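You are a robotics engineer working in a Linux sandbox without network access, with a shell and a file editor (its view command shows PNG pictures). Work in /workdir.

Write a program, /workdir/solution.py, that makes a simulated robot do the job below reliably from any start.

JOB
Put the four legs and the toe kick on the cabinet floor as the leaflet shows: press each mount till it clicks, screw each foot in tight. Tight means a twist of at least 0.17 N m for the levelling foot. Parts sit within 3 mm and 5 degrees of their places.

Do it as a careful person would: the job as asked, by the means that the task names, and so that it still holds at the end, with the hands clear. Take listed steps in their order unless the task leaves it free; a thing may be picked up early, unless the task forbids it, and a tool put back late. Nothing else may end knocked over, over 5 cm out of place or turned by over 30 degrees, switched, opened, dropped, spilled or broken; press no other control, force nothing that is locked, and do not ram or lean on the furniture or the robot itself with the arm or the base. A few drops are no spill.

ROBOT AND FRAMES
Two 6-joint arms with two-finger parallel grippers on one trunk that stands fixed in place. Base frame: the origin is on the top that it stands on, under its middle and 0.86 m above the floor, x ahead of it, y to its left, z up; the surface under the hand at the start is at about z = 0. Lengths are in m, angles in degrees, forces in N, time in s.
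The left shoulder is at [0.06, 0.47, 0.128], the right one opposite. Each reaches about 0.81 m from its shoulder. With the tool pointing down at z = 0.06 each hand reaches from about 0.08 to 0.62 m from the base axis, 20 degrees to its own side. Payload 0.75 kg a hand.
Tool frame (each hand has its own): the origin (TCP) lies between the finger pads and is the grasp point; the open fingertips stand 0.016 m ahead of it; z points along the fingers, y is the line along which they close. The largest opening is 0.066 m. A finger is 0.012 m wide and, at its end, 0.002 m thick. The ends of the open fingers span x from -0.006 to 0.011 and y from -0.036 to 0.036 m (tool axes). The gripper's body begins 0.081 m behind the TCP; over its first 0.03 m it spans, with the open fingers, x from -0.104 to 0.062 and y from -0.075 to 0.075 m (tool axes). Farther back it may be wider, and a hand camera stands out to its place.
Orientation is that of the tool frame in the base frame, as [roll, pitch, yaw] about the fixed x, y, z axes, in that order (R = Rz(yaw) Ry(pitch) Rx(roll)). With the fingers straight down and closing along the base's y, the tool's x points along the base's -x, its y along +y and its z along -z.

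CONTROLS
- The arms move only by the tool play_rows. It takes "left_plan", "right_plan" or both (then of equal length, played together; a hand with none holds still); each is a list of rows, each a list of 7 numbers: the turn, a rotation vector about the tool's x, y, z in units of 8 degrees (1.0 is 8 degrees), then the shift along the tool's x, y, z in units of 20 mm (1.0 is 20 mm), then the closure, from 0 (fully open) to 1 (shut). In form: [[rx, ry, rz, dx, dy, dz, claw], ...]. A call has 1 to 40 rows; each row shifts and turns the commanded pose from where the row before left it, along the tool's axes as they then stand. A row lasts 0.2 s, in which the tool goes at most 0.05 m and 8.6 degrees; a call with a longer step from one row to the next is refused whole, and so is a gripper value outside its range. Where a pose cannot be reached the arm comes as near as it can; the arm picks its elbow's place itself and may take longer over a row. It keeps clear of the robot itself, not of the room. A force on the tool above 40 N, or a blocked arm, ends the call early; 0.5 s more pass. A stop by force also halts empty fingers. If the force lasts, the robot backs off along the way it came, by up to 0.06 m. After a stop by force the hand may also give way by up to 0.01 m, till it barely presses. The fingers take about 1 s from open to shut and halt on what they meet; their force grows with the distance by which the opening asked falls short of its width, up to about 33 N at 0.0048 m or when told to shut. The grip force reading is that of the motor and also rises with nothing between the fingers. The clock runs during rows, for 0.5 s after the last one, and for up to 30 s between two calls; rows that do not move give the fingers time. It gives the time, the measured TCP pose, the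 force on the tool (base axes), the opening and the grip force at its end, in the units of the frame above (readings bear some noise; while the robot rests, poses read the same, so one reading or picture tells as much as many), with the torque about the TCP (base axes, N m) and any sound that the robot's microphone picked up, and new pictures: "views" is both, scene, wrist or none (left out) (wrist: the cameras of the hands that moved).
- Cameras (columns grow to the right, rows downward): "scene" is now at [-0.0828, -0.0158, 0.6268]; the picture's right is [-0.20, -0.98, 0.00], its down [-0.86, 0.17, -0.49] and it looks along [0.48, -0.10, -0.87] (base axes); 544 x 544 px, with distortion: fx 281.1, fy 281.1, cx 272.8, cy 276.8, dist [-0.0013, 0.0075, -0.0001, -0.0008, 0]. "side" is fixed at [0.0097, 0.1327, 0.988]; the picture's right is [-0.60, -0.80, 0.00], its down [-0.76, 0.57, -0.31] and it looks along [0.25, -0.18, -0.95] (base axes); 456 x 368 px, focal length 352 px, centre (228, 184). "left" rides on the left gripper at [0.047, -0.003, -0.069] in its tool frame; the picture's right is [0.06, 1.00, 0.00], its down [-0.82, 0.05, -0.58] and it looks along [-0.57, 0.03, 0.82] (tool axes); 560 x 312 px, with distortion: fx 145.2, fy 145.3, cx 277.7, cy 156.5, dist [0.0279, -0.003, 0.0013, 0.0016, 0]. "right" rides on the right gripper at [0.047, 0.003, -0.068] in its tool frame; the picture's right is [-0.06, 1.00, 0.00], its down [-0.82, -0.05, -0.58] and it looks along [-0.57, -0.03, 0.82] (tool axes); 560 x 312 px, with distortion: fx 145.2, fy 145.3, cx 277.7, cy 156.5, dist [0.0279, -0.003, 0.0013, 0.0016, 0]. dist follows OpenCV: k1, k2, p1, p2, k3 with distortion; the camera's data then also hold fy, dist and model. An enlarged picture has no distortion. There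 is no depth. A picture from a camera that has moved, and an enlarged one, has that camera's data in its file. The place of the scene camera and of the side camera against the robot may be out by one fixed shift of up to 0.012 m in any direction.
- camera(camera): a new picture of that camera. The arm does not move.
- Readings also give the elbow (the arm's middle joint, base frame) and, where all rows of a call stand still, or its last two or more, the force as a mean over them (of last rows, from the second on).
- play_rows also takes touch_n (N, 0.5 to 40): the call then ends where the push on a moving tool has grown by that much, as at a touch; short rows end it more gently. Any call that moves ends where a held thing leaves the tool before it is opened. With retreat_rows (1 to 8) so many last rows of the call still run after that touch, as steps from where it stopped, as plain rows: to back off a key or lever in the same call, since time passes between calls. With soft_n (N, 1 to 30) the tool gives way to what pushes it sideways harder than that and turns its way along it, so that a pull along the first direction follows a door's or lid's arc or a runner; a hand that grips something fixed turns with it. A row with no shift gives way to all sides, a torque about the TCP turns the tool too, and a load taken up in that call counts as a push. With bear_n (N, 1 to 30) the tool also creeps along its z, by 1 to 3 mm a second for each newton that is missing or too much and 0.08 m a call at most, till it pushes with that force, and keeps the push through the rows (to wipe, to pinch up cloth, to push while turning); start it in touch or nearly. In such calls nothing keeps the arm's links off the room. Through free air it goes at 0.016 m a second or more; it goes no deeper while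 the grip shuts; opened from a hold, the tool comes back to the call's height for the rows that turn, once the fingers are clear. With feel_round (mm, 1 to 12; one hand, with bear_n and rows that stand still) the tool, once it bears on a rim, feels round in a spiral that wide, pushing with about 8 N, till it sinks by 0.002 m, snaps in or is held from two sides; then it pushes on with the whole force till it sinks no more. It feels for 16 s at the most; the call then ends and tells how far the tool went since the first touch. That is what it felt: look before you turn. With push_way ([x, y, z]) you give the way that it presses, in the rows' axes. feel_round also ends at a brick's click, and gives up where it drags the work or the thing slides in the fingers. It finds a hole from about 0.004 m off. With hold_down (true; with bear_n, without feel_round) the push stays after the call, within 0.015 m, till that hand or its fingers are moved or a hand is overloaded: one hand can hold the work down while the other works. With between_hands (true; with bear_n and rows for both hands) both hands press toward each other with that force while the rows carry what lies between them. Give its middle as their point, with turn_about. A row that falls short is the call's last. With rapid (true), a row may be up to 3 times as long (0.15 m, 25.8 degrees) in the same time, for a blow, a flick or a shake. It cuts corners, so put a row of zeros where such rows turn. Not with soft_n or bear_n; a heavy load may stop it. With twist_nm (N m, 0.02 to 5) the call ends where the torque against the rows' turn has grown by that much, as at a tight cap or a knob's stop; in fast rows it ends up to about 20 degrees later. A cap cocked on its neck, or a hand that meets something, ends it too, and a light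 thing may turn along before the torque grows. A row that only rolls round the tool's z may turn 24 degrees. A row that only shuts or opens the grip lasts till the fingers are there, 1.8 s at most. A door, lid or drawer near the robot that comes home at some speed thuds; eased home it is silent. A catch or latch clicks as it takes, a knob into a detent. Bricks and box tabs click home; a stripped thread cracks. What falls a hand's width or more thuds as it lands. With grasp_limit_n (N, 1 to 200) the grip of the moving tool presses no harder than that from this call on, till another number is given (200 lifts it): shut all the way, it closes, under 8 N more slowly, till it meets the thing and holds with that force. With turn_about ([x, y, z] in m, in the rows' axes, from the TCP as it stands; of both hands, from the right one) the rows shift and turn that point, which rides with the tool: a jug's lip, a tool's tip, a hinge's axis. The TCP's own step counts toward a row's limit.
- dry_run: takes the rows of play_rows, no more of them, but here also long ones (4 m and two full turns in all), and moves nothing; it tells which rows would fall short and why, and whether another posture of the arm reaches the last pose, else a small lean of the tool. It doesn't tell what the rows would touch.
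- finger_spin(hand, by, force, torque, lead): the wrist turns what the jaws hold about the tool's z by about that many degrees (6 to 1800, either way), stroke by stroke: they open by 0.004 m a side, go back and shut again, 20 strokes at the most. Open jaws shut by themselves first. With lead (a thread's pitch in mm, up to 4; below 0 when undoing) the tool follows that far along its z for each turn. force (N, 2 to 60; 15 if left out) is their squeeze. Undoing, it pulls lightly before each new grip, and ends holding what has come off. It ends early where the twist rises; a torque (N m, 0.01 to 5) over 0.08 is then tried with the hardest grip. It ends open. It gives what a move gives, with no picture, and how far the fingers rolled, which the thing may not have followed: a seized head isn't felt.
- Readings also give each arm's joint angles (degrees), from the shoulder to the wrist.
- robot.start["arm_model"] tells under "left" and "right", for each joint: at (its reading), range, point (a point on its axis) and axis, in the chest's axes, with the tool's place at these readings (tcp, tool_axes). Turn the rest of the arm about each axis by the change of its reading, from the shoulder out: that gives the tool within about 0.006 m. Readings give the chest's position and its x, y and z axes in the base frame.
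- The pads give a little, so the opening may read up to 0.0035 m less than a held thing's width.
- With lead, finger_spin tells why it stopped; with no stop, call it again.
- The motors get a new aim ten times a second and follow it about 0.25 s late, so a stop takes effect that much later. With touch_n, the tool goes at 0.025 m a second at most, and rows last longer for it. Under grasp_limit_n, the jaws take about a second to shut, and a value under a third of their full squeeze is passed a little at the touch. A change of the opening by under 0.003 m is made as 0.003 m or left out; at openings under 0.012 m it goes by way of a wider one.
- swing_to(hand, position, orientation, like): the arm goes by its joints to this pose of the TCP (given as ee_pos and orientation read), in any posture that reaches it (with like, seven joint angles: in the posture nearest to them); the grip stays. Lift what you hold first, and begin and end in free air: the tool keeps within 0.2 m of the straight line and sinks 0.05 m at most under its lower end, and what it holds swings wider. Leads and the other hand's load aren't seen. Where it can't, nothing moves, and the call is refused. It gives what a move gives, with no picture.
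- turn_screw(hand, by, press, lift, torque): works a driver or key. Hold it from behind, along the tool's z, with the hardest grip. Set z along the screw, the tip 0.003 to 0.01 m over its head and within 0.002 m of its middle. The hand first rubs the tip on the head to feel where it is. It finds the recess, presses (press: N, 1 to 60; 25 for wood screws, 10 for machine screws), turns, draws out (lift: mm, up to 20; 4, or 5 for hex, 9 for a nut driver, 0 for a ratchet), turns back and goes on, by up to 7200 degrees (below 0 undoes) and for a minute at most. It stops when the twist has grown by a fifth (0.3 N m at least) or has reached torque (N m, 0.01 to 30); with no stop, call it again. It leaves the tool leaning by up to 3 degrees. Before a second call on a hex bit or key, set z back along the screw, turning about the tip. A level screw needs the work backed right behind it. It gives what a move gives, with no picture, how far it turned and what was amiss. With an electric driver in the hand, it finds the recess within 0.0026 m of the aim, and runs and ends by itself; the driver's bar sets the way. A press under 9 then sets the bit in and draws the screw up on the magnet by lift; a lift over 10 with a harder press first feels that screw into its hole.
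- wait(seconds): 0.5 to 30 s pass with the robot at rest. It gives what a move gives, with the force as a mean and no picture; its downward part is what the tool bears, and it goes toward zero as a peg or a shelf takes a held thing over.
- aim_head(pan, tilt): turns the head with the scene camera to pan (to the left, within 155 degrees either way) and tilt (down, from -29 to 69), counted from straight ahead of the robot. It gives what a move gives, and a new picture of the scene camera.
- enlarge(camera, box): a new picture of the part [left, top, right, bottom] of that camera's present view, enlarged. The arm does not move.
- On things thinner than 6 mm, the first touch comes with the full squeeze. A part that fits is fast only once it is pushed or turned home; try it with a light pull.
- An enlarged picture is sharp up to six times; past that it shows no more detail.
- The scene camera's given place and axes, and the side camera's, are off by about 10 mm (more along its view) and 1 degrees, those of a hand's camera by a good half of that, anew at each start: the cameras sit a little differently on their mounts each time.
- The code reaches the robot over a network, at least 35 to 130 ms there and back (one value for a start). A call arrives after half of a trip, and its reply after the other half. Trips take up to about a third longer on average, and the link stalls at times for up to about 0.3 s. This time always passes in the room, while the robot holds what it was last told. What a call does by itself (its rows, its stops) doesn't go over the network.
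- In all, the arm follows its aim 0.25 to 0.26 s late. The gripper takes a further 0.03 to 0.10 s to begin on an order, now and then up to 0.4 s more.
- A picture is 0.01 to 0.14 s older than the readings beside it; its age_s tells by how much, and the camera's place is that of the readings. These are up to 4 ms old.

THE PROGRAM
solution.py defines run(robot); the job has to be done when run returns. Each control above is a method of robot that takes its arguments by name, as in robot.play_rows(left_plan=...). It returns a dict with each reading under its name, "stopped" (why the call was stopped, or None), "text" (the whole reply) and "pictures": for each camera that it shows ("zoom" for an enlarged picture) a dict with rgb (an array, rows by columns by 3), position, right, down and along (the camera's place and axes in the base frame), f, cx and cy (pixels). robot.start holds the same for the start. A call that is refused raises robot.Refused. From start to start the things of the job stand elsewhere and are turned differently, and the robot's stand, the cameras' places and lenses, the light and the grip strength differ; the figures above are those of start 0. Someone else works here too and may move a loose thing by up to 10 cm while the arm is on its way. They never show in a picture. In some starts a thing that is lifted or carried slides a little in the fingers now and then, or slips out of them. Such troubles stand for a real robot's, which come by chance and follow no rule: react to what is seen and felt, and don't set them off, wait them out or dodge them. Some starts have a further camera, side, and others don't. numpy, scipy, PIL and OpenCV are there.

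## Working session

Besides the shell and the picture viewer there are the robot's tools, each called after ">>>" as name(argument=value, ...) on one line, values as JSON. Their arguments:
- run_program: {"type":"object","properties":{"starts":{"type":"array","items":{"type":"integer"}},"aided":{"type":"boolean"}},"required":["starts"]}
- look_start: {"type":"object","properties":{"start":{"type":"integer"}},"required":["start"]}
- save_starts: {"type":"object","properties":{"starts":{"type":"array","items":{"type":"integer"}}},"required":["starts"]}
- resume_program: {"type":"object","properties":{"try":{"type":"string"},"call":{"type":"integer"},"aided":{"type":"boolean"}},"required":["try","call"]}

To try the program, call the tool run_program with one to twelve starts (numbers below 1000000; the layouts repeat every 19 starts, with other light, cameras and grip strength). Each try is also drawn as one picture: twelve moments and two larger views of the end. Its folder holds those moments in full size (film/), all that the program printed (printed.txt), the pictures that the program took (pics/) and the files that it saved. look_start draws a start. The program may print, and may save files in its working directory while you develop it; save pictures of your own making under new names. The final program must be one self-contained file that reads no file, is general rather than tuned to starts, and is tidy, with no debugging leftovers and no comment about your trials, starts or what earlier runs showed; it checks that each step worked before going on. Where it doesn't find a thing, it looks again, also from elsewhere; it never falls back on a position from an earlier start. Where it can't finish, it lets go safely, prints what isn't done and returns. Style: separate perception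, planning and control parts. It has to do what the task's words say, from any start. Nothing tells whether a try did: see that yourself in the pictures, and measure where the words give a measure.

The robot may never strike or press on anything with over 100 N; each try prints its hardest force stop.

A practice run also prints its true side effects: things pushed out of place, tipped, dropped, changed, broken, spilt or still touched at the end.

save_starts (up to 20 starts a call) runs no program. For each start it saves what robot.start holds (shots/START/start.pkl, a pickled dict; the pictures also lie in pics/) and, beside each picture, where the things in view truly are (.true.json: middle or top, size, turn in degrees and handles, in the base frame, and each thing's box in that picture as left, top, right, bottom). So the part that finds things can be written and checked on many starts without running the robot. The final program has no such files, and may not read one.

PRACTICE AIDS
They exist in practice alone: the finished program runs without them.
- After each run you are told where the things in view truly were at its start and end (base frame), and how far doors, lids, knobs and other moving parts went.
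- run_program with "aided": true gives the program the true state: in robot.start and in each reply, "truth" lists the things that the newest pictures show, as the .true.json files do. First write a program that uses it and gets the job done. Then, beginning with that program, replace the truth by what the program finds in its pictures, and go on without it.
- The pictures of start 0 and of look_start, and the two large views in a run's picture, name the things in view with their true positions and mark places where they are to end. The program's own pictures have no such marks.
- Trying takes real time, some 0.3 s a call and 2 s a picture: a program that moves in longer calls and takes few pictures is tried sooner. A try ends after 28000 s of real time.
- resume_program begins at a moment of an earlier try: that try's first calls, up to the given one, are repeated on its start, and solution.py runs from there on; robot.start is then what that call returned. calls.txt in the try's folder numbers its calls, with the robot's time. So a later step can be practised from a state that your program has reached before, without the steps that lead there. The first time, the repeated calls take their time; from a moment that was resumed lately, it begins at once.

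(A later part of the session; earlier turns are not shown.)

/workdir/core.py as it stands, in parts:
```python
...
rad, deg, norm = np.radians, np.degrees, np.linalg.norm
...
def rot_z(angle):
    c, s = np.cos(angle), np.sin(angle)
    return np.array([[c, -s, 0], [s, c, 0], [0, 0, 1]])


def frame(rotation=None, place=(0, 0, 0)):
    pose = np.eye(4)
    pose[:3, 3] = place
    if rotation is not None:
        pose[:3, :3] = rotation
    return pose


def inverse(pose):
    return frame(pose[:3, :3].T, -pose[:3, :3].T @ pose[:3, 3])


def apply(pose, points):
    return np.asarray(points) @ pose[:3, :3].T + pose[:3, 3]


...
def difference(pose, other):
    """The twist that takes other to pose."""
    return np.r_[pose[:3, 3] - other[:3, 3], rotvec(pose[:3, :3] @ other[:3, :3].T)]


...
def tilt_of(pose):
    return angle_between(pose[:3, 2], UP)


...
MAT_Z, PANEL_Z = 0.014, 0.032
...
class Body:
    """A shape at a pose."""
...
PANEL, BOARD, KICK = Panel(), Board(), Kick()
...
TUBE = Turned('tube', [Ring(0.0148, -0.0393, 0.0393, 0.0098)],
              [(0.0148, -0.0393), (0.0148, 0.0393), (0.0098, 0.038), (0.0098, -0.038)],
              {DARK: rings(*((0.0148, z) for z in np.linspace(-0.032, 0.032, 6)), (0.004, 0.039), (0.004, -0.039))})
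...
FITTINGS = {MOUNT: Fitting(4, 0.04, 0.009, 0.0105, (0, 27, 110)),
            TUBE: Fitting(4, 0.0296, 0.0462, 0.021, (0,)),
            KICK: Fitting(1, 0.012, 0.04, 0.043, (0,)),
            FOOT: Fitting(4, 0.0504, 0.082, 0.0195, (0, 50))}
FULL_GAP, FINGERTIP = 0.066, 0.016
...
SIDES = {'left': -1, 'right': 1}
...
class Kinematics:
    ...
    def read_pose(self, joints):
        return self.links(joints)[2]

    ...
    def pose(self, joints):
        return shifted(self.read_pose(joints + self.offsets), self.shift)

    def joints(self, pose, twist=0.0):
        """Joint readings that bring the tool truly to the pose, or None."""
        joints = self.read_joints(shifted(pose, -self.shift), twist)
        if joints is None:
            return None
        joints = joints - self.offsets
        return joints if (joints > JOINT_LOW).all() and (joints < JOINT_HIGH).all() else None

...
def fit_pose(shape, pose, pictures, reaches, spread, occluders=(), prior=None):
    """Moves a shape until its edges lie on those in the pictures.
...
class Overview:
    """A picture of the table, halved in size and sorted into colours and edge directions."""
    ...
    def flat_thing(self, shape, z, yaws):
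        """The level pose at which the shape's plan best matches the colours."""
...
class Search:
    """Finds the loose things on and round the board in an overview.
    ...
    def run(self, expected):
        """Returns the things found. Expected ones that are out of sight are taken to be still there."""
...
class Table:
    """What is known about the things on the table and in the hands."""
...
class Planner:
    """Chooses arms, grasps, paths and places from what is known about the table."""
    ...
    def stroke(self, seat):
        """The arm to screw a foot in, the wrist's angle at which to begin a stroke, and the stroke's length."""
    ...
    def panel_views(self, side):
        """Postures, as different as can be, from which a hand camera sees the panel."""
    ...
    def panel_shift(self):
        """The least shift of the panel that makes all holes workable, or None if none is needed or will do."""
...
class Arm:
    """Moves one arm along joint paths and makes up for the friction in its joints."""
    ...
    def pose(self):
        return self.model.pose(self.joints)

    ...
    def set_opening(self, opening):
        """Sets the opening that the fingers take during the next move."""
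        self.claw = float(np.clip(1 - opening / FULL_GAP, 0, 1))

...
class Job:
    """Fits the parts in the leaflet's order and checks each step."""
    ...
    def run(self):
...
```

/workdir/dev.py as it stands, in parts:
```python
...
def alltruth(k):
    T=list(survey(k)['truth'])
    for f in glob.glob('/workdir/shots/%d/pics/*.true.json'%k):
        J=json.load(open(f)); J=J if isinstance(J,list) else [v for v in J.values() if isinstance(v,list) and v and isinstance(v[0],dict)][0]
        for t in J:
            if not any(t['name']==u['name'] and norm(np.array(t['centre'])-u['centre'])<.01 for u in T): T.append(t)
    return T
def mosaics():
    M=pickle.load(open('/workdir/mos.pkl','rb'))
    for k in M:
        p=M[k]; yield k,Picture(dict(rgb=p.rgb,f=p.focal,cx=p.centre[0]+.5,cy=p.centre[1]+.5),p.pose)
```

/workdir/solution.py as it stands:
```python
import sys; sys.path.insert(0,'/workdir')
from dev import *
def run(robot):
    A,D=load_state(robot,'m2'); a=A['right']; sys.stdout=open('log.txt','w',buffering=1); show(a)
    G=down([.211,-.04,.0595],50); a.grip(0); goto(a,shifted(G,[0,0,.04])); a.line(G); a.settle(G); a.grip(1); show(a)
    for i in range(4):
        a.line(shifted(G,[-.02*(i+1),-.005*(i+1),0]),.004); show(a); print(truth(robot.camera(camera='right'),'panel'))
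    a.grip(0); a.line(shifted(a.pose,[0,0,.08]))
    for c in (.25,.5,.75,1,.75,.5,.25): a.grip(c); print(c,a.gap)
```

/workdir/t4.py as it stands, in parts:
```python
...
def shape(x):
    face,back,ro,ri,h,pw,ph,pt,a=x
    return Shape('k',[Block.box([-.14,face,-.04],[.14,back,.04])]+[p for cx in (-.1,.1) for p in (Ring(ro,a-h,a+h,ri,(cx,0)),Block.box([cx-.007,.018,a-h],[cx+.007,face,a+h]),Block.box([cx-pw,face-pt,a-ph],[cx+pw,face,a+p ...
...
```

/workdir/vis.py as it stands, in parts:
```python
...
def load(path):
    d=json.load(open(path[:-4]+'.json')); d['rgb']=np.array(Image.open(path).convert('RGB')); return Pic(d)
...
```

```bash
cd /workdir && cat src/80*; cat dev.py; cat t8.py all8.sh build.py
```

```text
# ----------------------------------------------------------------------------
# Control: the steps of the job
# ----------------------------------------------------------------------------

TIGHT = 0.22
# The hardest push while the fingers hold a part, and how deep it has to be in before they let go.
PRESSES = {MOUNT: (30, 0.003), TUBE: (28, 0.008), KICK: (14, 0.012), FOOT: (5, 0.006)}


class Job:
    """Fits the parts in the leaflet's order and checks each step."""

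    def __init__(self, robot):
        self.refused = robot.Refused
        self.arms = {side: Arm(robot, side) for side in SIDES}
        self.table = Table()
        self.eyes = Eyes(robot, self.table)
        self.planner = Planner(self.table, self.arms)
        self.calibrated = set()

    def run(self):
        try:
            for shape in (MOUNT, TUBE, KICK, FOOT):
                self.fit_all(shape)
        except (Trouble, self.refused) as trouble:
            print(f'Stopped: {trouble}.')
        self.leave()
        for shape in FITTINGS:
            left = len(set(self.table.seats(shape)) - self.table.home)
            print(f'{shape.name}: ' + (f'{left} not fitted' if left else 'done'))

    def fit_all(self, shape):
        troubles, fresh = 0, False
        for _ in range(40):
            if self.table.home.issuperset(self.table.seats(shape)):
                return
            try:
                if not fresh:
                    self.take_stock(shape)
                fresh = True
                self.next_step(shape)
            except (Trouble, self.refused) as trouble:
                troubles, fresh = troubles + 1, False
                if troubles > 9:
                    raise
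                print(f'Trying again: {trouble}.')
                self.back_off()
        raise Trouble(f'a {shape.name} will not go home')

    def next_step(self, shape):
        table = self.table
        free = [seat for seat in table.seats(shape) if seat not in table.placed]
        unfinished = [seat for seat in table.placed if seat not in table.home]
        track = self.planner.panel_track() if shape is MOUNT else []
        if track:
            free = [seat for seat in free if self.planner.workable(table.mouths(seat)).all()]
        if table.held:
            side, held = next(iter(table.held.items()))
            self.deliver(self.arms[side], free if held.shape is shape else [])
        elif unfinished:
            (self.screw_in if unfinished[0].shape is FOOT else self.press_home)(unfinished[0])
        elif track and table.home and (not free or len(table.home) > 1):
            blocking = [body for body in table.loose if body.shape is not KICK and clearance(body.points, track) < 0]
            if blocking:
                self.pick(blocking[:1], [])
            else:
                self.shift_panel()
        else:
            self.pick([body for body in table.loose if body.shape is shape], free)

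    def take_stock(self, shape):
        """Looks the table over, and with the hand cameras too if a part that is needed next is missing."""
        for arm in self.arms.values():
            self.park(arm)
        self.eyes.survey()
        for arm in self.arms.values():
            if arm.side not in self.calibrated:
                self.calibrate(arm)
        for arm in self.arms.values():
            for pose in self.planner.table_views(arm.side):
                counted = *self.table.loose, *self.table.held.values(), *self.table.placed
                if sum(thing.shape is shape for thing in counted) < FITTINGS[shape].count:
                    self.go(arm, pose)
                    self.eyes.survey_from(arm)

    def calibrate(self, arm):
        """Finds how the arm and its camera truly stand, from looks at the panel."""
        sightings, error = [], np.eye(4)
        for joints in list(self.planner.panel_views(arm.side)):
            self.take_posture(arm, joints)
            seen = self.eyes.camera_pose(arm, error)
            if seen is not None:
                sightings.append((arm.joints, seen))
                error = inverse(arm.eye) @ seen
        if len(sightings) < 4 or np.median(arm.model.calibrate(sightings)) > 0.0015:
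            raise Trouble(f'the {arm.side} arm could not be calibrated')
        self.calibrated.add(arm.side)

    def park(self, arm):
        joints = self.planner.parked(arm.side)
        if abs(joints - arm.joints).max() > rad(5) and not arm.sweep(joints, self.planner.bump(arm.side, joints)):
            raise Trouble(f'the {arm.side} arm was stopped')

    def take_posture(self, arm, joints):
        for other in self.arms.values():
            if other is not arm:
                self.park(other)
        if joints is None or not arm.sweep(joints, self.planner.bump(arm.side, joints)):
            raise Trouble(f'the {arm.side} arm did not get where it should')
        self.check_hold(arm)

    def go(self, arm, pose):
        self.take_posture(arm, arm.model.joints(pose))

    def withdraw(self, arm, way):
        """Moves the tool straight by the offset, or by as much of it as the arm can reach."""
        for share in (1, 0.75, 0.5, 0.3):
            pose = shifted(arm.pose, share * way)
            if arm.model.joints(pose) is not None:
                arm.line(pose)
                return

    def check_hold(self, arm):
        held = self.table.held.get(arm.side)
        if held and not arm.holds(held.shape):
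            del self.table.held[arm.side]
            raise Trouble(f'the {held.shape.name} is not in the fingers')

    def close_in(self, arm, pose, way=0.035):
        """Brings the open hand to a pose along its fingers."""
        self.go(arm, backed(pose, way))
        if not arm.approach(pose, -way * pose[:3, 2], 3, 0.001):
            raise Trouble('the hand met something on its way')

    def let_go(self, arm, opening):
        arm.relax()
        arm.grip(opening)
        self.table.held.pop(arm.side, None)
        self.withdraw(arm, -0.055 * arm.pose[:3, 2])

    def pick(self, bodies, seats):
        """Takes up one of the bodies, with a grasp that suits the seats."""
        if not bodies:
            raise Trouble('a part cannot be found')
        move = self.planner.pick(bodies, seats)
        for _ in range(3):
            if move.cost == np.inf:
                break
            arm, last = self.arms[move.side], move
            arm.set_opening(move.opening)
            self.go(arm, self.planner.hover(arm.side, move.pose, move.opening))
            self.eyes.look_at_loose(arm, move.aim[0])
            move = self.planner.pick([move.aim[0]], seats)
            if move.side == last.side and norm(difference(move.pose, last.pose) / np.repeat([0.025, 0.8], 3)) < 1:
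                break
        if move.cost == np.inf:
            raise Trouble(f'no grasp of the {bodies[0].shape.name} was found')
        arm, (body, held) = self.arms[move.side], move.aim
        arm.set_opening(move.opening)
        self.close_in(arm, move.pose)
        arm.grip(0)
        if not arm.holds(body.shape):
            arm.grip(move.opening)
            raise Trouble(f'the fingers missed the {body.shape.name}')
        self.table.loose.remove(body)
        self.table.held[arm.side] = held
        self.withdraw(arm, 0.06 * UP)
        self.check_hold(arm)
        self.eyes.look_in_hand(arm)

    def deliver(self, arm, seats):
        self.check_hold(arm)
        move = self.planner.put(arm.side, seats)
        if move.cost == np.inf:
            raise Trouble(f'there is no way to put the {self.table.held[arm.side].shape.name} down')
        (self.set_down if move.aim is None else self.insert)(arm, move)

    def set_down(self, arm, move):
        held = self.table.held[arm.side]
        rest = move.pose @ held.pose
        self.go(arm, raised(move.pose, 0.045))
        self.eyes.look_in_hand(arm)
        pose = self.tool_pose(arm, rest)
        if not arm.approach(raised(pose, 0.004), 0.04 * UP, 3, 0.0015):
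            raise Trouble('the hand met something on its way')
        arm.press(pose, 3)
        self.table.loose.append(held.moved(arm.pose))
        self.let_go(arm, move.opening)

    def tool_pose(self, arm, target):
        """The tool's pose that brings the held part to the target, a round part with the least turn."""
        held = self.table.held[arm.side]
        now = arm.pose @ held.pose
        turn = target[:3, :3] if held.shape is KICK else aligning(now[:3, 2], target[:3, 2]) @ now[:3, :3]
        return frame(turn, target[:3, 3]) @ inverse(held.pose)

    def insert(self, arm, move):
        """Puts the held part into its seat and pushes it down."""
        table, seat = self.table, move.aim
        travel, (force, depth) = FITTINGS[seat.shape].travel, PRESSES[seat.shape]
        for _ in range(3):
            self.go(arm, self.planner.lookout(arm.side, move.pose, seat))
            self.eyes.look_in_hand(arm)
            self.eyes.look_at_panel(arm, table.mouths(seat) if seat.shape is MOUNT else ())
            if not any([self.eyes.look_at_placed(arm, below) for below in table.supports(seat)] or [True]):
                raise Trouble(f'the seat of the {seat.shape.name} cannot be made out')
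            target = table.target(seat)
            pose = self.tool_pose(arm, target)
            self.go(arm, raised(pose, travel + 0.014))
            arm.approach(raised(pose, travel + 0.003), 0.011 * UP, 2, 0.0005)
            self.check_hold(arm)
            arm.heard = ''
            arm.press(pose, force, lambda: 'snap' in arm.heard)
            arm.relax()
            self.check_hold(arm)
            self.eyes.look_in_hand(arm)
            placed = arm.pose @ table.held[arm.side].pose
            if placed[2, 3] - target[2, 3] < travel - depth:
                break
            self.withdraw(arm, (travel + 0.015) * UP)
            move = move._replace(pose=self.tool_pose(arm, target))
        else:
            raise Trouble(f'the {seat.shape.name} would not go in')
        table.placed[seat] = inverse(table.panel.pose) @ placed
        self.let_go(arm, move.opening)
        self.check_seat(arm, seat)
        if table.standing_out(seat) < 0.0015 and seat.shape is not FOOT and (seat.shape is not MOUNT or 'snap' in arm.heard):
            table.home.add(seat)

    def check_seat(self, arm, seat):
        """Measures a placed part, and forgets it if it has left its seat."""
        table = self.table
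        self.eyes.look_at_panel(arm)
        found = self.eyes.look_at_placed(arm, seat)
        body = table.part(seat)
        if not found or tilt_of(body.pose) > 20 or norm((body.place - table.target(seat)[:3, 3])[:2]) > 0.008:
            del table.placed[seat]
            table.loose.append(body)
            raise Trouble(f'the {seat.shape.name} is not in its seat')

    def press_home(self, seat):
        """Presses a placed part down with the shut fingers."""
        top = grasp(seat.shape, 0)[:3, 3] * [1, 1, 0] + (seat.shape.half + FINGERTIP + 0.004) * UP
        move = self.planner.from_above(seat, frame(None, top), 0)
        if move.cost == np.inf:
            raise Trouble(f'no arm can press on the {seat.shape.name}')
        arm = self.arms[move.side]
        arm.set_opening(0.04)
        self.go(arm, self.planner.hover(arm.side, move.pose, 0.04))
        self.check_seat(arm, seat)
        pose = frame(move.pose[:3, :3], apply(self.table.part(seat).pose, top) - 0.0025 * move.pose[:3, 0])
        arm.grip(0)
        self.close_in(arm, pose, 0.02)
        arm.heard = ''
        arm.press(raised(pose, -0.025 - self.table.standing_out(seat)), 34, lambda: 'snap' in arm.heard)
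        arm.relax()
        self.withdraw(arm, 0.06 * UP)
        arm.grip(0.04)
        self.table.placed[seat][2, 3] = FITTINGS[seat.shape].seat
        self.check_seat(arm, seat)
        if self.table.standing_out(seat) > 0.002:
            raise Trouble(f'the {seat.shape.name} does not go down')
        self.table.home.add(seat)

    def screw_in(self, seat):
        """Turns a foot, stroke by stroke, until it is down and has twice withstood the twist.

        A push down and sideways keeps the tube from turning along."""
        table = self.table
        side, first, stroke = self.planner.stroke(seat)
        arm = self.arms[side]

        def grip_pose():
            joints = self.planner.upright(side, table.part(seat).place + grasp(FOOT, 0)[:3, 3], first)
            if joints is None:
                raise Trouble('the foot is out of reach')
            return arm.model.pose(joints)

        arm.set_opening(FULL_GAP)
        self.go(arm, self.planner.hover(side, grip_pose(), FULL_GAP))
        self.check_seat(arm, seat)
        self.close_in(arm, grip_pose(), 0.02)
        inward = unit((table.panel.place - table.part(seat).place) * [1, 1, 0])
        stops, stalls = 0, 0
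        while stops < 2:
            height = table.standing_out(seat)
            last = height < 0.0035
            arm.grip(0)
            if not arm.holds(FOOT) or stalls > 5:
                arm.grip(FULL_GAP)
                raise Trouble('the foot does not get tight')
            arm.push((last or stalls > 0) * min(10 + 2 * stalls, 15) * inward - min(14 + 5 * last + 3 * stalls, 25) * UP)
            stopped = not arm.roll(min(stroke, 60) if stops else stroke, 11 if last else 20, twist_nm=TIGHT)
            arm.relax()
            arm.grip(FULL_GAP)
            arm.roll(deg(first - arm.joints[5]))
            self.eyes.look_at_placed(arm, seat)
            stops = stops + 1 if stopped and table.standing_out(seat) < 0.0015 else 0
            stalls += not stops and height - table.standing_out(seat) < 0.0008 * stroke / 330
            arm.settle(grip_pose(), 0.0012, 3)
        self.withdraw(arm, 0.05 * UP)
        self.check_seat(arm, seat)
        table.home.add(seat)

    def shift_panel(self):
        """Drags the panel by a mount that is home."""
        shift = self.planner.panel_shift()
        moves = [self.planner.from_above(seat, grasp(MOUNT, 0), FITTINGS[MOUNT].width)._replace(aim=seat)
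                 for seat in self.table.home]
        move = cheapest(move._replace(cost=move.cost + self.planner.strain(move.side, shifted(move.pose, shift)))
                        for move in moves if move.side)
        if move.cost == np.inf:
            raise Trouble('no arm can shift the cabinet floor')
        arm = self.arms[move.side]
        arm.set_opening(move.opening)
        self.go(arm, self.planner.hover(arm.side, move.pose, move.opening))
        self.check_seat(arm, move.aim)
        pose = frame(move.pose[:3, :3], self.table.part(move.aim).place + grasp(MOUNT, 0)[:3, 3])
        self.close_in(arm, pose)
        arm.grip(0)
        for share in (0.25, 0.5, 0.75, 1, 1) if arm.holds(MOUNT) else ():
            if not arm.line(shifted(pose, share * shift), 0.005):
                break
        self.table.panel.pose = shifted(self.table.panel.pose, (arm.pose[:3, 3] - pose[:3, 3]) * [1, 1, 0])
        self.let_go(arm, move.opening)
        self.take_stock(MOUNT)

    def back_off(self):
        """Gets the hands clear after a trouble."""
        for arm in self.arms.values():
            if arm.pose[2, 3] < 0.2:
                arm.relax()
                self.withdraw(arm, 0.05 * (UP if arm.side in self.table.held else -arm.pose[:3, 2]))

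    def leave(self):
        """Sets down what the hands still hold and takes them clear."""
        for arm in self.arms.values():
            try:
                if arm.side in self.table.held:
                    self.deliver(arm, [])
                self.park(arm)
            except (Trouble, self.refused) as trouble:
                print(f'The {arm.side} hand is not clear: {trouble}.')


def run(robot):
    Job(robot).run()
from core import *
import pickle,os
from PIL import Image
np.set_printoptions(suppress=True,precision=2,linewidth=200)
def down(p,yaw=0,pitch=0,roll=0): return frame(rot_z(rad(yaw))@rot_y(np.pi)@rot_y(rad(pitch))@rot([rad(roll),0,0]),p)
def calposes(m,side,c):
    sh=m.shoulder[:2]; az=np.arctan2(*(c[:2]-sh)[::-1]); out=[]
    for spin,pitch,roll,z in [(0,0,0,.21),(80,0,0,.17),(70,22,-18,.17),(0,32,0,.16),(-70,22,18,.17),(-85,0,0,.17),(-20,-18,0,.19)]:
        R=rot_z(az)@rot_y(-rad(pitch))@rot([rad(roll),0,0])@rot_y(np.pi)@rot_z(rad(spin*SIDES[side]))
        look=R@[-.2,0,1]; p=np.r_[c[:2],.032]-look/-look[2]*(z+.069-.032)-R@[.047,0,-.069]
        p[0]=np.clip(p[0],.15,.40); p[2]=z
        for k in range(40):
            q=m.read_joints(frame(R,p))
            if q is not None and q[2]>rad(35): break
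            p[:2]+=(sh-p[:2])/norm(sh-p[:2])*.01
        out.append(q)
    return out
def park(a): return a.model.read_joints(down([0.24,-0.42*SIDES[a.side],0.28],16*SIDES[a.side]))
def overlay(pic,bodies,occ=(),scale=2,gamma=.7):
    im=cv2.resize((255*(pic.rgb/255.)**gamma).astype(np.uint8),None,fx=scale,fy=scale,interpolation=cv2.INTER_CUBIC)
    for k,b in enumerate(bodies):
        P=apply(b.pose,b.shape.edges(apply(inverse(b.pose),pic.eye))[0]); ok=pic.local(P)[:,2]>.01
        for o in occ: ok&=~o.hides(P,pic.eye)
        for u,v in pic.project(P[ok]):
            if abs(u)<5000 and abs(v)<5000: cv2.circle(im,(int(round((u+.5)*scale-.5)),int(round((v+.5)*scale-.5))),1,((255,0,0),(0,255,0),(0,255,255),(255,255,0))[k%4],-1)
    return im
def tile(ims,cols,out='/workdir/view/a.png'):
    h=max(i.shape[0] for i in ims); w=max(i.shape[1] for i in ims); W=np.zeros((h*((len(ims)+cols-1)//cols),w*cols,3),np.uint8)
    for k,i in enumerate(ims): W[k//cols*h:k//cols*h+i.shape[0],k%cols*w:k%cols*w+i.shape[1]]=i
    Image.fromarray(W).save(out)
def show(a,tag=''):
    r=a.reply;h=a.side; T=a.pose
    print(tag,'t',r['time'],'p',T[:3,3]*1000,'z',deg(T[:2,2]),'F',r[h+'_ft_force'],r[h+'_wrist_torque'],'gap',r[h+'_finger_gap'],r[h+'_grasp_force'],r['stopped'],{k:v for k,v in r.items() if not k.startswith(('left_','right_','chest','head')) and k not in('text','time','stopped','pictures','truth','arm_model') and 'joints allow' not in k} or '')
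def dev_calibrate(a,Tp):
    S=[]; corr=np.eye(4)
    for q in calposes(a.model,a.side,Tp[:3,3]):
        a.sweep(q); pics=[a.picture(b) for b in ([0,0,560,312],[130,0,430,167])]; nom=pics[0].pose; best=None
        for k in range(5):
            c=corr@frame(rot(np.random.randn(3)*.04*(k>0)))
            for p in pics: p.pose=nom@c
            T,sh,n=fit_pose(PANEL,Tp,pics,(.02,.012,.006,.003,.001,.0005),np.r_[[.05]*3,[.1]*3])
            if best is None or n>best[0]: best=(n,sh,Tp@inverse(T)@pics[0].pose)
            if sh>.6: break
        if best[0]>150: S.append((a.joints,best[2])); corr=inverse(nom)@best[2]
    print(a.side,'cal',a.model.calibrate(S)*1000,deg(a.model.offsets),a.model.shift*1000,a.model.camera[:3,3]*1000)
def truth(r,name): return [t for t in r['truth'] if name in t['name']]
def save_state(arms,name,**k): pickle.dump(dict(arms={h:{x:getattr(a,x) for x in('model','claw','heading','aim')} for h,a in arms.items()},**k),open('/workdir/st_%s.pkl'%name,'wb'))
def load_state(robot,name):
    D=pickle.load(open('/workdir/st_%s.pkl'%name,'rb')); arms={}
    for h,d in D['arms'].items():
        a=Arm.__new__(Arm); a.robot=robot; a.side=h; a.__dict__.update(d); a.take(robot.start); arms[h]=a
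    return arms,D
class Rec:
    def __init__(s): s.L=[]
    def __call__(s,a,tag,boxes=([0,0,560,312],[190,90,370,190])):
        pics=[a.picture(b) for b in boxes]
        for p in pics: p.smooth=None
        s.L.append(dict(tag=tag,side=a.side,pose=a.pose,gap=a.gap,pics=pics,truth=a.reply.get('truth'))); pickle.dump(s.L,open('rec.pkl','wb'))
def loadrec(d):
    L=pickle.load(open('/workdir/runs/%s/rec.pkl'%d,'rb'))
    for e in L:
        for p in e['pics']: p.smooth=cv2.GaussianBlur(p.rgb.astype(np.float32),(0,0),.9)
    return L
def goto(a,T):
    a.sweep(a.model.joints(T)); m=a.settle(T); return m
import glob
def survey(k): return pickle.load(open([f for f in glob.glob('/workdir/runs/00[678]_start%d/log.pkl'%k)][0],'rb'))
def dev_pick(a,G,rec=None,up=.09):
    goto(a,shifted(G,[0,0,up])); a.line(shifted(G,[0,0,.03])); a.settle(shifted(G,[0,0,.03]))
    if rec: rec(a,'hover')
    a.line(G,.006); a.settle(G,.001); a.grip(1)
    if rec: rec(a,'grip')
    a.line(shifted(G,[0,0,up]))
def dev_over(a,G,rec=None,up=.06):
    goto(a,shifted(G,[0,0,up])); a.line(shifted(G,[0,0,.004])); a.settle(shifted(G,[0,0,.004]))
    if rec: rec(a,'over')
def holdpose(c,az,p,z=.098,back=.004):
    R=rot_z(rad(az))@rot_y(rad(90+p)); return frame(R,np.r_[c[:2],z]-R[:,2]*back)
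def snap(robot,p,name,w=110,cam='scene'):
    d=robot.camera(camera=cam)['pictures'][cam]; u,v=Picture(d).project(np.array(p)); n=d['rgb'].shape
    u=int(np.clip(u-w/2,0,n[1]-w-1)); v=int(np.clip(v-w/2,0,n[0]-w-1))
    z=robot.enlarge(camera=cam,box=[u,v,u+w,v+w])['pictures']['zoom']; Image.fromarray((255*(z['rgb']/255.)**.6).astype(np.uint8)).save(name+'.png')
import json
def alltruth(k):
    T=list(survey(k)['truth'])
    for f in glob.glob('/workdir/shots/%d/pics/*.true.json'%k):
        J=json.load(open(f)); J=J if isinstance(J,list) else [v for v in J.values() if isinstance(v,list) and v and isinstance(v[0],dict)][0]
        for t in J:
            if not any(t['name']==u['name'] and norm(np.array(t['centre'])-u['centre'])<.01 for u in T): T.append(t)
    return T
def mosaics():
    M=pickle.load(open('/workdir/mos.pkl','rb'))
    for k in M:
        p=M[k]; yield k,Picture(dict(rgb=p.rgb,f=p.focal,cx=p.centre[0]+.5,cy=p.centre[1]+.5),p.pose)
from dev import *
import time,sys
ks=[int(x) for x in sys.argv[1:]] or range(19); ims=[]
for k,p in mosaics():
    if k not in ks: continue
    T=alltruth(k); t0=time.time(); O=Overview(p)
    G=O.flat_thing(PANEL,PANEL_Z,rad(np.arange(0,360,3)))
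    F,sh,n=fit_pose(PANEL,G,[p],(.02,.012,.006,.003,.0015,.001),np.r_[[.03]*3,[.04]*3])
    t=[t for t in T if 'panel' in t['name']][0]; Tp=frame(rot_z(rad(t['yaw'])),np.r_[t['centre'][:2],.032]); e=difference(F,Tp); p.pose=Tp@inverse(F)@p.pose
    G=O.flat_thing(BOARD,MAT_Z,rad(np.arange(-30,31,2)))
    B,bs,n=fit_pose(BOARD,G,[p],(.012,.006,.003,.002),np.r_[.02,.02,.0003,.001,.001,.05],[Body(PANEL,Tp)])
    b=[t for t in T if 'board' in t['name']][0]
    print(k,end=' ')
    grounds=[Body(PANEL,Tp),Body(BOARD,B),Body(ROOM,np.eye(4))]
    found=find_parts(O,{KICK:1,MOUNT:4,TUBE:4,FOOT:4},grounds,[]); print('t %.1f'%(time.time()-t0),len(found),'minq %.2f'%min(f.quality for f in found))
    for f in found:
        c=f.place if f.shape is not KICK else apply(f.pose,[0,.0145,0])
        t=min([t for t in T if f.shape.name in t['name']],key=lambda t:norm(c-t['centre'])); d=(c-t['centre'])*1000; dt=tilt_of(f.pose)-t['tilt']
        if f.shape is TUBE: dt=min(tilt_of(f.pose),180-tilt_of(f.pose))-min(t['tilt'],180-t['tilt'])
        if norm(d)>7 or abs(dt)>13 or f.quality<.45: print('    ',f.shape.name,'q %.2f'%f.quality,t['centre'],t['tilt'],d.round(),'dtilt %.0f'%dt)
    for t in T:
        if t['name'] in ('leg mount','leg tube','levelling foot') and min(norm(f.place-t['centre']) for f in found)>.03: print('    MISSING',t['name'],t['centre'],t['tilt'])
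    ims.append(overlay(p,found+grounds[:2],scale=1,gamma=.8))
if len(ims)<3: tile([i[:800,150:1800] for i in ims],1)
export OMP_NUM_THREADS=1; python build.py && (python t8.py 0 1 2 3 4 5 6 7 8 > a1.txt & python t8.py 9 10 11 12 13 14 15 16 17 18 > a2.txt; wait; cat a1.txt a2.txt)
import glob,sys
src=''.join(open(f).read() for f in sorted(glob.glob('/workdir/src/*.py'))).rstrip()+'\n'
open('/workdir/core.py','w').write(src)
if len(sys.argv)>1: open('/workdir/solution.py','w').write(src)
```

```bash
cd /workdir && export OMP_NUM_THREADS=1 && cat > t8.py <<'EOF'
from dev import *
import time,sys
ks=[int(x) for x in sys.argv[1:]] or range(19); ims=[]
for k,p in mosaics():
    if k not in ks: continue
    T=alltruth(k); t0=time.time(); O=Overview(p)
    G=O.flat_thing(PANEL,PANEL_Z,rad(np.arange(0,360,3)))
    F,sh,n=fit_pose(PANEL,G,[p],(.02,.012,.006,.003,.0015,.001),np.r_[[.03]*3,[.04]*3])
    t=[t for t in T if 'panel' in t['name']][0]; Tp=frame(rot_z(rad(t['yaw'])),np.r_[t['centre'][:2],.032]); e=difference(F,Tp); p.pose=Tp@inverse(F)@p.pose
    G=O.flat_thing(BOARD,MAT_Z,rad(np.arange(-30,31,2)))
    B,bs,n=fit_pose(BOARD,G,[p],(.012,.006,.003,.002),np.r_[.02,.02,.0003,.001,.001,.05],[Body(PANEL,Tp)])
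    print(k,end=' ')
    tb=Table(); tb.panel=Body(PANEL,Tp); tb.board=Body(BOARD,B)
    found=Search(O,tb).run([]); print('t %.1f'%(time.time()-t0),len(found),'minq %.2f'%min(f.quality for f in found),'panel share %.2f'%sh)
    pickle.dump((Tp,B,[(f.shape.name,f.pose) for f in found]),open('lay/%d.pkl'%k,'wb'))
    for f in found:
        c=f.place if f.shape is not KICK else apply(f.pose,[0,.0145,0])
        t=min([t for t in T if f.shape.name in t['name']],key=lambda t:norm(c-t['centre'])); d=(c-t['centre'])*1000; dt=tilt_of(f.pose)-t['tilt']
        if f.shape is TUBE: dt=min(tilt_of(f.pose),180-tilt_of(f.pose))-min(t['tilt'],180-t['tilt'])
        if norm(d)>7 or abs(dt)>13 or f.quality<.45: print('    ',f.shape.name,'q %.2f'%f.quality,t['centre'],t['tilt'],d.round(),'dtilt %.0f'%dt)
    for t in T:
        if t['name'] in ('leg mount','leg tube','levelling foot') and min(norm(f.place-t['centre']) for f in found)>.03: print('    MISSING',t['name'],t['centre'],t['tilt'])
EOF
mkdir -p lay; sh all8.sh
```

```text
0 t 17.4 13 minq 0.62 panel share 0.97
1 t 15.8 13 minq 0.62 panel share 0.74
2 t 10.9 13 minq 0.57 panel share 0.97
3 t 9.8 13 minq 0.46 panel share 0.97
     foot q 0.46 [0.519, -0.195, 0.021] 65 [-6.  3.  9.] dtilt -2
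4 t 7.7 13 minq 0.50 panel share 0.97
5 t 7.2 13 minq 0.62 panel share 0.97
6 t 9.0 13 minq 0.41 panel share 0.97
     foot q 0.41 [0.506, -0.282, 0.017] 50 [-15.   5.  13.] dtilt 3
7 t 7.0 13 minq 0.53 panel share 0.94
8 t 9.3 13 minq 0.46 panel share 0.96
9 t 26.4 13 minq 0.39 panel share 0.98
     tube q 0.46 [0.584, 0.24, 0.042] 41 [-13.  -3.   9.] dtilt 8
     foot q 0.39 [0.499, 0.386, 0.017] 50 [-3. -2.  3.] dtilt 7
10 t 14.5 13 minq 0.51 panel share 0.97
     foot q 0.51 [0.569, 0.312, 0.023] 72 [-3. -4.  6.] dtilt -2
11 t 8.1 13 minq 0.53 panel share 0.97
12 t 7.7 13 minq 0.53 panel share 0.98
     foot q 0.53 [0.512, -0.252, 0.022] 67 [-7.  0.  7.] dtilt -3
13 t 11.3 13 minq 0.40 panel share 0.97
     tube q 0.46 [0.119, -0.254, 0.015] 90 [-3.  7. 16.] dtilt -27
     foot q 0.40 [0.419, 0.207, 0.032] 0 [ 2.  0. -2.] dtilt 1
14 t 7.0 13 minq 0.60 panel share 0.97
15 t 9.0 13 minq 0.55 panel share 0.98
16 t 7.6 13 minq 0.53 panel share 0.97
     tube q 0.70 [0.513, 0.246, 0.054] 0 [7. 2. 0.] dtilt 3
17 t 6.8 13 minq 0.61 panel share 0.96
18 t 7.2 13 minq 0.54 panel share 0.97
```

```bash
cd /workdir && export OMP_NUM_THREADS=1 && cat > t11.py <<'EOF'
from dev import *
import core,time,sys
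SH={s.name:s for s in FITTINGS}
st=pickle.load(open('shots/0/start.pkl','rb'))
class R:
    start=st
    class Refused(Exception): pass
class FArm(Arm):
    def __init__(s,side):
        Arm.__init__(s,R,side); s.g=.066; s.job=None; s.dist=0
    @property
    def gap(s):
        h=s.job.table.held.get(s.side)
        return FITTINGS[h.shape].width-.001 if h else FULL_GAP*(1-s.claw)
    def command(s,aims,**o):
        s.aim=aims[-1].copy(); return True
    def follow(s,path,**o):
        s.dist+=len(path)*.2+.7
        s.joints=path[-1].copy(); s.read_pose=s.model.read_pose(s.joints); s.aim=s.joints.copy(); return True
    def settle(s,goal,*a): return 0
    def press(s,goal,most,done=None):
        if most!=34: s.follow([s.model.joints(goal)])
        s.heard+='snap'
    def relax(s): pass
    def push(s,f): pass
    def roll(s,angle,*a,**o):
        s.joints[5]+=rad(angle); return 'twist_nm' not in o
    def grip(s,o): s.set_opening(o)
    def holds(s,shape): return True
class FEyes:
    def __getattr__(s,n): return lambda *a,**k: True
class FJob(Job):
    def __init__(s,k):
        s.refused=R.Refused; s.arms={h:FArm(h) for h in SIDES}; s.table=t=Table(); s.eyes=FEyes(); s.planner=Planner(t,s.arms); s.calibrated=set(SIDES)
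        for a in s.arms.values(): a.job=s
        Tp,B,L=pickle.load(open('lay/%d.pkl'%k,'rb')); t.panel=Body(PANEL,Tp); t.board=Body(BOARD,B); t.loose=[Body(SH[n],p) for n,p in L]
        s.log=[]
        print(k,'views',[len(list(s.planner.panel_views(h))) for h in SIDES],'shift',s.planner.panel_shift())
    def pick(s,b,seats):
        t0=time.process_time(); m=s.planner.pick(b,seats); dt=time.process_time()-t0
        s.log.append('%s:%s%.1f/%d°(%.1fs)'%(b[0].shape.name[:1 if b[0].shape is not KICK else 5] if b else '-',m.side and m.side[0],m.cost,180-tilt_of(m.pose) if m.side else 0,dt))
        Job.pick(s,b,seats)
    def set_down(s,a,m):
        s.log.append('DOWN%d°'%tilt_of(m.pose@s.table.held[a.side].pose)); Job.set_down(s,a,m)
    def insert(s,a,m):
        s.log.append('>%d/%d°'%(m.aim.hole,180-tilt_of(m.pose))); Job.insert(s,a,m)
    def screw_in(s,seat):
        side,f,n=s.planner.stroke(seat); s.log.append('S%s%d'%(side[0],n)); Job.screw_in(s,seat)
    def shift_panel(s):
        s.log.append('SHIFT'); Job.shift_panel(s)
if __name__=='__main__':
  for k in [int(x) for x in sys.argv[1:]]:
    t0=time.process_time(); j=FJob(k)
    import io,contextlib
    b=io.StringIO()
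    with contextlib.redirect_stdout(b): j.run()
    out=[l for l in b.getvalue().splitlines() if not l.endswith('done')]
    print('  ',' '.join(j.log)); print('   cpu %.0f move %.0f'%(time.process_time()-t0,sum(a.dist for a in j.arms.values())),out[:2],out[-3:] if len(out)>2 else '',flush=True)
EOF
timeout 500 python t11.py 0 11 2
```

```text
0 views [7, 7] shift None
   m:r1.2/0°(1.7s) >2/0° m:r1.3/27°(1.3s) >0/0° m:l2.0/10°(1.9s) >3/10° m:l2.3/32°(0.9s) >1/20° t:r0.5/0°(0.3s) >0/0° t:r0.3/0°(0.3s) >2/0° t:l0.7/1°(0.4s) >3/0° t:l0.4/0°(0.1s) >1/0° toe k:r1.4/10°(0.0s) >0/10° f:r0.7/0°(0.8s) >2/0° Sr330 f:r0.8/1°(0.6s) >0/0° Sr330 f:l0.9/0°(0.7s) >3/0° Sl330 f:l1.6/1°(0.7s) >1/0° Sl330
   cpu 26 move 345 [] 
11 views [7, 7] shift None
   m:l1.0/2°(1.3s) >3/0° m:l1.0/0°(0.9s) >1/0° m:r1.3/0°(0.7s) >2/0° m:r2.2/23°(0.6s) >0/20° t:l0.4/0°(0.3s) >3/0° t:l0.2/1°(0.2s) >1/0° t:r0.6/1°(0.4s) >2/0° t:r0.2/0°(0.1s) >0/0° toe k:l1.9/10°(0.0s) >0/10° f:l0.7/3°(0.7s) >1/0° Sl330 f:l0.6/0°(0.4s) >3/0° Sl330 f:r0.9/1°(0.5s) >2/0° Sr330 f:r0.8/5°(0.2s) >0/0° Sr330
   cpu 18 move 345 [] 
2 views [7, 7] shift None
   m:r0.9/0°(1.1s) >2/0° m:r1.5/17°(1.8s) >0/10° m:l1.7/7°(1.2s) >3/10° m:l2.0/20°(0.7s) >1/20° t:r0.5/0°(0.3s) >0/0° t:r0.3/1°(0.2s) >2/0° t:l0.6/0°(0.4s) >3/0° t:l0.2/0°(0.1s) >1/0° toe k:r3.6/30°(0.0s) >0/30° f:l0.7/0°(0.6s) >3/0° Sl330 f:r0.8/0°(0.7s) >0/0° Sr330 f:r0.9/5°(0.4s) >2/0° Sr330 f:l1.2/0°(0.3s) >1/0° Sl330
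   cpu 21 move 366 [] 
```

```bash
cd /workdir && export OMP_NUM_THREADS=1 && (timeout 560 python t11.py 1 3 4 5 6 7 8 9 > a1.txt 2>&1 & timeout 560 python t11.py 10 12 13 14 15 16 17 18 > a2.txt 2>&1; wait; cat a1.txt a2.txt)
```

```text
1 views [7, 7] shift [0.05 0.01 0.  ]
   m:l1.0/2°(1.2s) >3/0° m:r1.1/6°(0.9s) >1/0° SHIFT m:l1.1/1°(1.0s) >2/0° m:r1.3/1°(0.4s) >0/0° t:r0.5/2°(0.3s) >0/0° t:r0.4/1°(0.2s) >1/0° t:l0.5/0°(0.1s) >2/0° t:l0.3/0°(0.1s) >3/0° toe k:r2.4/19°(0.1s) >0/20° f:r0.7/1°(0.9s) >0/0° Sr330 f:l0.7/2°(0.5s) >2/0° Sl330 f:l0.9/2°(0.5s) >3/0° Sl330 f:r2.6/2°(0.8s) >1/0° Sr330
   cpu 20 move 382 [] 
3 views [7, 7] shift None
   m:l0.9/0°(1.3s) >3/0° m:l0.6/2°(0.7s) >1/0° m:r1.2/7°(0.8s) >2/0° m:r0.9/0°(0.3s) >0/0° t:l0.5/0°(0.4s) >3/0° t:l0.3/0°(0.2s) >1/0° t:r0.6/0°(0.4s) >2/0° t:r0.2/1°(0.1s) >0/0° toe k:l1.9/10°(0.1s) >0/10° f:l0.7/1°(0.7s) >1/0° Sl330 f:l0.6/0°(0.4s) >3/0° Sl330 f:r0.9/1°(0.5s) >2/0° Sr330 f:r6.8/17°(1.8s) >0/50° Sr330
   cpu 23 move 342 [] 
4 views [7, 7] shift None
   m:r1.0/0°(1.6s) >2/0° m:r1.0/0°(1.1s) >0/0° m:l1.3/5°(1.1s) >3/10° m:l1.5/9°(0.5s) >1/10° t:l0.5/0°(0.4s) >3/0° t:l0.2/0°(0.2s) >1/0° t:r0.5/1°(0.2s) >2/0° t:r0.2/1°(0.1s) >0/0° toe k:l2.8/19°(0.1s) >0/20° f:r0.7/4°(0.7s) >0/0° Sr330 f:l0.7/0°(0.4s) >1/0° Sl330 f:r0.9/0°(0.3s) >2/0° Sr330 f:Noneinf/0°(1.6s) f:Noneinf/0°(1.5s) f:Noneinf/0°(1.8s) f:Noneinf/0°(1.8s) f:Noneinf/0°(1.5s) f:Noneinf/0°(1.6s) f:Noneinf/0°(1.5s) f:Noneinf/0°(1.8s) f:Noneinf/0°(2.0s) f:Noneinf/0°(2.0s)
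   cpu 53 move 325 ['Trying again: no grasp of the foot was found.', 'Trying again: no grasp of the foot was found.'] ['Trying again: no grasp of the foot was found.', 'Stopped: no grasp of the foot was found.', 'foot: 1 not fitted']
5 views [7, 7] shift None
   m:l0.9/2°(1.8s) >0/0° m:l0.7/0°(0.6s) >2/0° m:r1.2/0°(0.9s) >1/0° m:r1.2/9°(0.4s) >3/10° t:r0.5/0°(0.4s) >3/0° t:r0.2/0°(0.3s) >1/0° t:l0.6/1°(0.4s) >0/0° t:l0.2/1°(0.1s) >2/0° toe k:l2.7/19°(0.1s) >0/20° f:l0.6/0°(0.8s) >2/0° Sl330 f:l0.7/0°(0.7s) >0/0° Sl330 f:r0.7/1°(0.5s) >3/0° Sr330 f:r0.9/0°(0.2s) >1/0° Sr330
   cpu 20 move 350 [] 
6 views [7, 7] shift None
   m:l1.1/4°(2.0s) >3/0° m:l1.0/2°(1.1s) >1/0° m:r1.2/27°(1.2s) >2/0° m:r1.8/27°(1.4s) >0/10° t:r0.5/0°(0.4s) >2/0° t:r0.2/0°(0.3s) >0/0° t:l0.5/0°(0.2s) >3/0° t:l0.2/1°(0.1s) >1/0° toe k:r2.7/20°(0.1s) >0/20° f:r0.8/1°(0.9s) >0/0° Sr330 f:l0.8/3°(0.5s) >1/0° Sl330 f:r2.7/35°(1.5s) >3/20° Sl330 f:l3.0/19°(0.7s) >2/30° Sr330
   cpu 29 move 385 [] 
7 views [7, 7] shift None
   m:r1.1/8°(1.9s) >2/0° m:r0.9/0°(0.9s) >0/0° m:l1.2/0°(1.1s) >3/0° m:l1.3/22°(0.6s) >1/10° t:l0.5/0°(0.3s) >3/0° t:l0.2/0°(0.1s) >1/0° t:r0.6/0°(0.4s) >2/0° t:r0.2/0°(0.1s) >0/0° toe k:l5.2/39°(0.1s) >0/40° f:r0.9/4°(1.2s) >2/0° Sr330 f:r0.8/1°(0.5s) >0/0° Sr330 f:l0.9/0°(0.5s) >3/0° Sl330 f:l1.5/6°(0.5s) >1/10° Sl330
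   cpu 21 move 347 [] 
8 views [7, 7] shift None
   m:r1.0/0°(1.4s) >2/0° m:r0.9/0°(0.8s) >0/0° m:l1.2/0°(0.7s) >3/0° m:l0.8/0°(0.3s) >1/0° t:l0.4/1°(0.3s) >3/0° t:l0.2/0°(0.2s) >1/0° t:r0.6/1°(0.4s) >2/0° t:r0.2/0°(0.1s) >0/0° toe k:l1.8/9°(0.0s) >0/10° f:r0.7/2°(0.9s) >2/0° Sr330 f:l0.7/0°(0.5s) >1/0° Sl330 f:r1.8/2°(1.4s) >0/10° Sr330 f:l2.2/5°(0.7s) >3/0° Sl330
   cpu 21 move 360 [] 
9 views [7, 7] shift [0.14 0.14 0.  ]
   m:l0.9/0°(1.0s) >3/0° m:r1.0/0°(0.8s) >1/0° t:r7.3/40°(1.3s) DOWN0° f:Noneinf/0°(1.5s) f:Noneinf/0°(1.5s) f:Noneinf/0°(1.4s) f:Noneinf/0°(1.4s) f:Noneinf/0°(1.4s) f:Noneinf/0°(1.4s) f:Noneinf/0°(1.4s) f:Noneinf/0°(1.4s) f:Noneinf/0°(1.4s) f:Noneinf/0°(1.4s)
   cpu 38 move 80 ['Trying again: no grasp of the foot was found.', 'Trying again: no grasp of the foot was found.'] ['tube: 4 not fitted', 'toe kick: 1 not fitted', 'foot: 4 not fitted']
10 views [7, 7] shift None
   m:r1.2/0°(1.5s) >1/0° m:l1.4/9°(1.0s) >0/10° m:l1.7/21°(0.6s) >2/10° m:r9.4/59°(3.1s) >3/50° t:r0.6/0°(0.6s) >1/0° t:r0.2/0°(0.2s) >3/0° t:l0.6/1°(0.3s) >2/0° t:l1.3/20°(0.2s) >0/20° toe k:l6.8/29°(1.2s) DOWN0° toe k:l3.1/10°(0.2s) >0/10° f:l0.7/0°(0.5s) >2/0° Sl330 f:r0.9/2°(0.6s) >3/0° Sr330 f:r1.0/5°(0.3s) >1/0° Sr330 f:l8.2/6°(4.1s) DOWN50° f:l2.0/40°(0.8s) >0/10° Sl330
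   cpu 44 move 416 [] 
12 views [7, 7] shift None
   m:r0.9/0°(1.5s) >2/0° m:r0.9/0°(0.9s) >0/0° m:l1.0/0°(0.7s) >3/0° m:l1.3/18°(0.7s) >1/10° t:l0.5/0°(0.4s) >3/0° t:l0.4/0°(0.3s) >1/0° t:r0.6/0°(0.4s) >2/0° t:r0.3/0°(0.1s) >0/0° toe k:l2.7/19°(0.1s) >0/20° f:l0.7/0°(0.5s) >1/0° Sl330 f:l0.7/0°(0.4s) >3/0° Sl330 f:r0.9/1°(0.3s) >2/0° Sr330 f:r5.5/28°(0.3s) >0/50° Sr330
   cpu 18 move 356 [] 
13 views [7, 7] shift None
   m:r1.0/0°(1.4s) >2/0° m:r1.1/17°(1.2s) >0/10° m:l1.2/3°(0.8s) >3/0° m:l2.0/19°(0.7s) >1/20° t:l0.5/1°(0.3s) >3/0° t:l0.2/0°(0.1s) >1/0° t:r0.6/0°(0.4s) >2/0° t:r1.9/42°(0.6s) >0/20° toe k:l5.8/10°(1.6s) DOWN0° toe k:l3.1/10°(0.2s) >0/10° f:l0.7/0°(0.7s) >1/0° Sl330 f:l0.6/0°(0.4s) >3/0° Sl330 f:r0.7/7°(0.3s) >0/0° Sr330 f:r1.1/5°(0.4s) >2/0° Sr330
   cpu 27 move 378 [] 
14 views [7, 7] shift None
   m:r0.9/0°(1.2s) >2/0° m:r0.8/0°(0.5s) >0/0° m:l1.3/0°(0.8s) >3/0° m:l2.0/25°(0.8s) >1/20° t:l0.5/0°(0.3s) >3/0° t:l0.2/0°(0.1s) >1/0° t:r0.5/0°(0.1s) >2/0° t:r0.2/0°(0.1s) >0/0° toe k:l3.1/29°(0.1s) >0/30° f:l0.7/0°(0.8s) >1/0° Sl330 f:l0.6/0°(0.5s) >3/0° Sl330 f:r0.8/0°(0.4s) >0/0° Sr330 f:r1.8/5°(0.7s) >2/0° Sr330
   cpu 19 move 347 [] 
15 views [7, 7] shift None
   m:r0.9/2°(1.4s) >2/0° m:l1.2/7°(1.6s) >3/0° m:r1.7/9°(1.3s) >0/10° m:l2.2/9°(0.8s) >1/20° t:r0.5/0°(0.3s) >2/0° t:r0.3/0°(0.3s) >0/0° t:l0.6/0°(0.4s) >3/0° t:l0.2/0°(0.1s) >1/0° toe k:r2.2/20°(0.1s) >0/20° f:r0.8/0°(0.9s) >2/0° Sr330 f:r0.6/2°(0.5s) >0/0° Sr330 f:l0.9/0°(0.4s) >3/0° Sl330 f:l8.4/8°(2.7s) DOWN50° f:l1.9/30°(0.8s) >1/20° Sl330
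   cpu 33 move 378 [] 
16 views [7, 7] shift None
   m:l1.0/0°(1.4s) >3/0° m:r1.3/0°(1.2s) >2/0° m:r1.5/2°(1.1s) >0/0° m:l1.9/19°(0.8s) >1/20° t:l0.5/0°(0.3s) >3/0° t:l0.3/3°(0.2s) >1/0° t:r0.6/0°(0.4s) >2/0° t:r0.2/1°(0.1s) >0/0° toe k:l3.3/29°(0.0s) >0/30° f:l0.8/0°(1.2s) >3/0° Sl330 f:r0.9/1°(1.0s) >0/0° Sr330 f:r0.7/5°(0.5s) >2/0° Sr330 f:l2.6/0°(0.8s) >1/0° Sl330
   cpu 24 move 370 [] 
17 views [7, 7] shift [-0.02  0.03  0.  ]
   m:r0.9/3°(1.0s) >2/0° m:l1.3/0°(1.1s) >3/0° t:l3.9/0°(0.3s) DOWN0° SHIFT m:l1.7/3°(0.9s) >1/0° m:r2.7/24°(0.7s) >0/20° t:r0.5/1°(0.3s) >0/0° t:r0.3/1°(0.2s) >2/0° t:l0.6/0°(0.3s) >3/0° t:l0.9/9°(0.1s) >1/10° toe k:r2.4/20°(0.0s) >0/20° f:r0.7/1°(0.7s) >0/0° Sr330 f:l1.1/2°(0.9s) >3/0° Sl330 f:l1.3/1°(0.7s) >1/0° Sl330 f:r2.5/5°(0.6s) >2/0° Sr330
   cpu 22 move 408 [] 
18 views [7, 7] shift [-0.01 -0.01  0.  ]
   m:l1.0/3°(0.8s) >3/0° m:l0.8/0°(0.6s) >1/0° m:l10.4/23°(3.0s) DOWN109° SHIFT m:r1.6/0°(0.7s) >2/0° m:l9.1/60°(1.3s) >0/50° t:l0.5/2°(0.3s) >3/0° t:l0.2/1°(0.2s) >1/0° t:r0.7/1°(0.4s) >2/0° t:r0.3/0°(0.1s) >0/0° toe k:l2.6/19°(0.0s) >0/20° f:l0.6/0°(0.5s) >1/0° Sl330 f:r1.1/0°(0.9s) >2/0° Sr330 f:r1.5/9°(0.8s) >0/10° Sr330 f:l2.2/2°(0.7s) >3/0° Sl330
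   cpu 32 move 410 [] 
```

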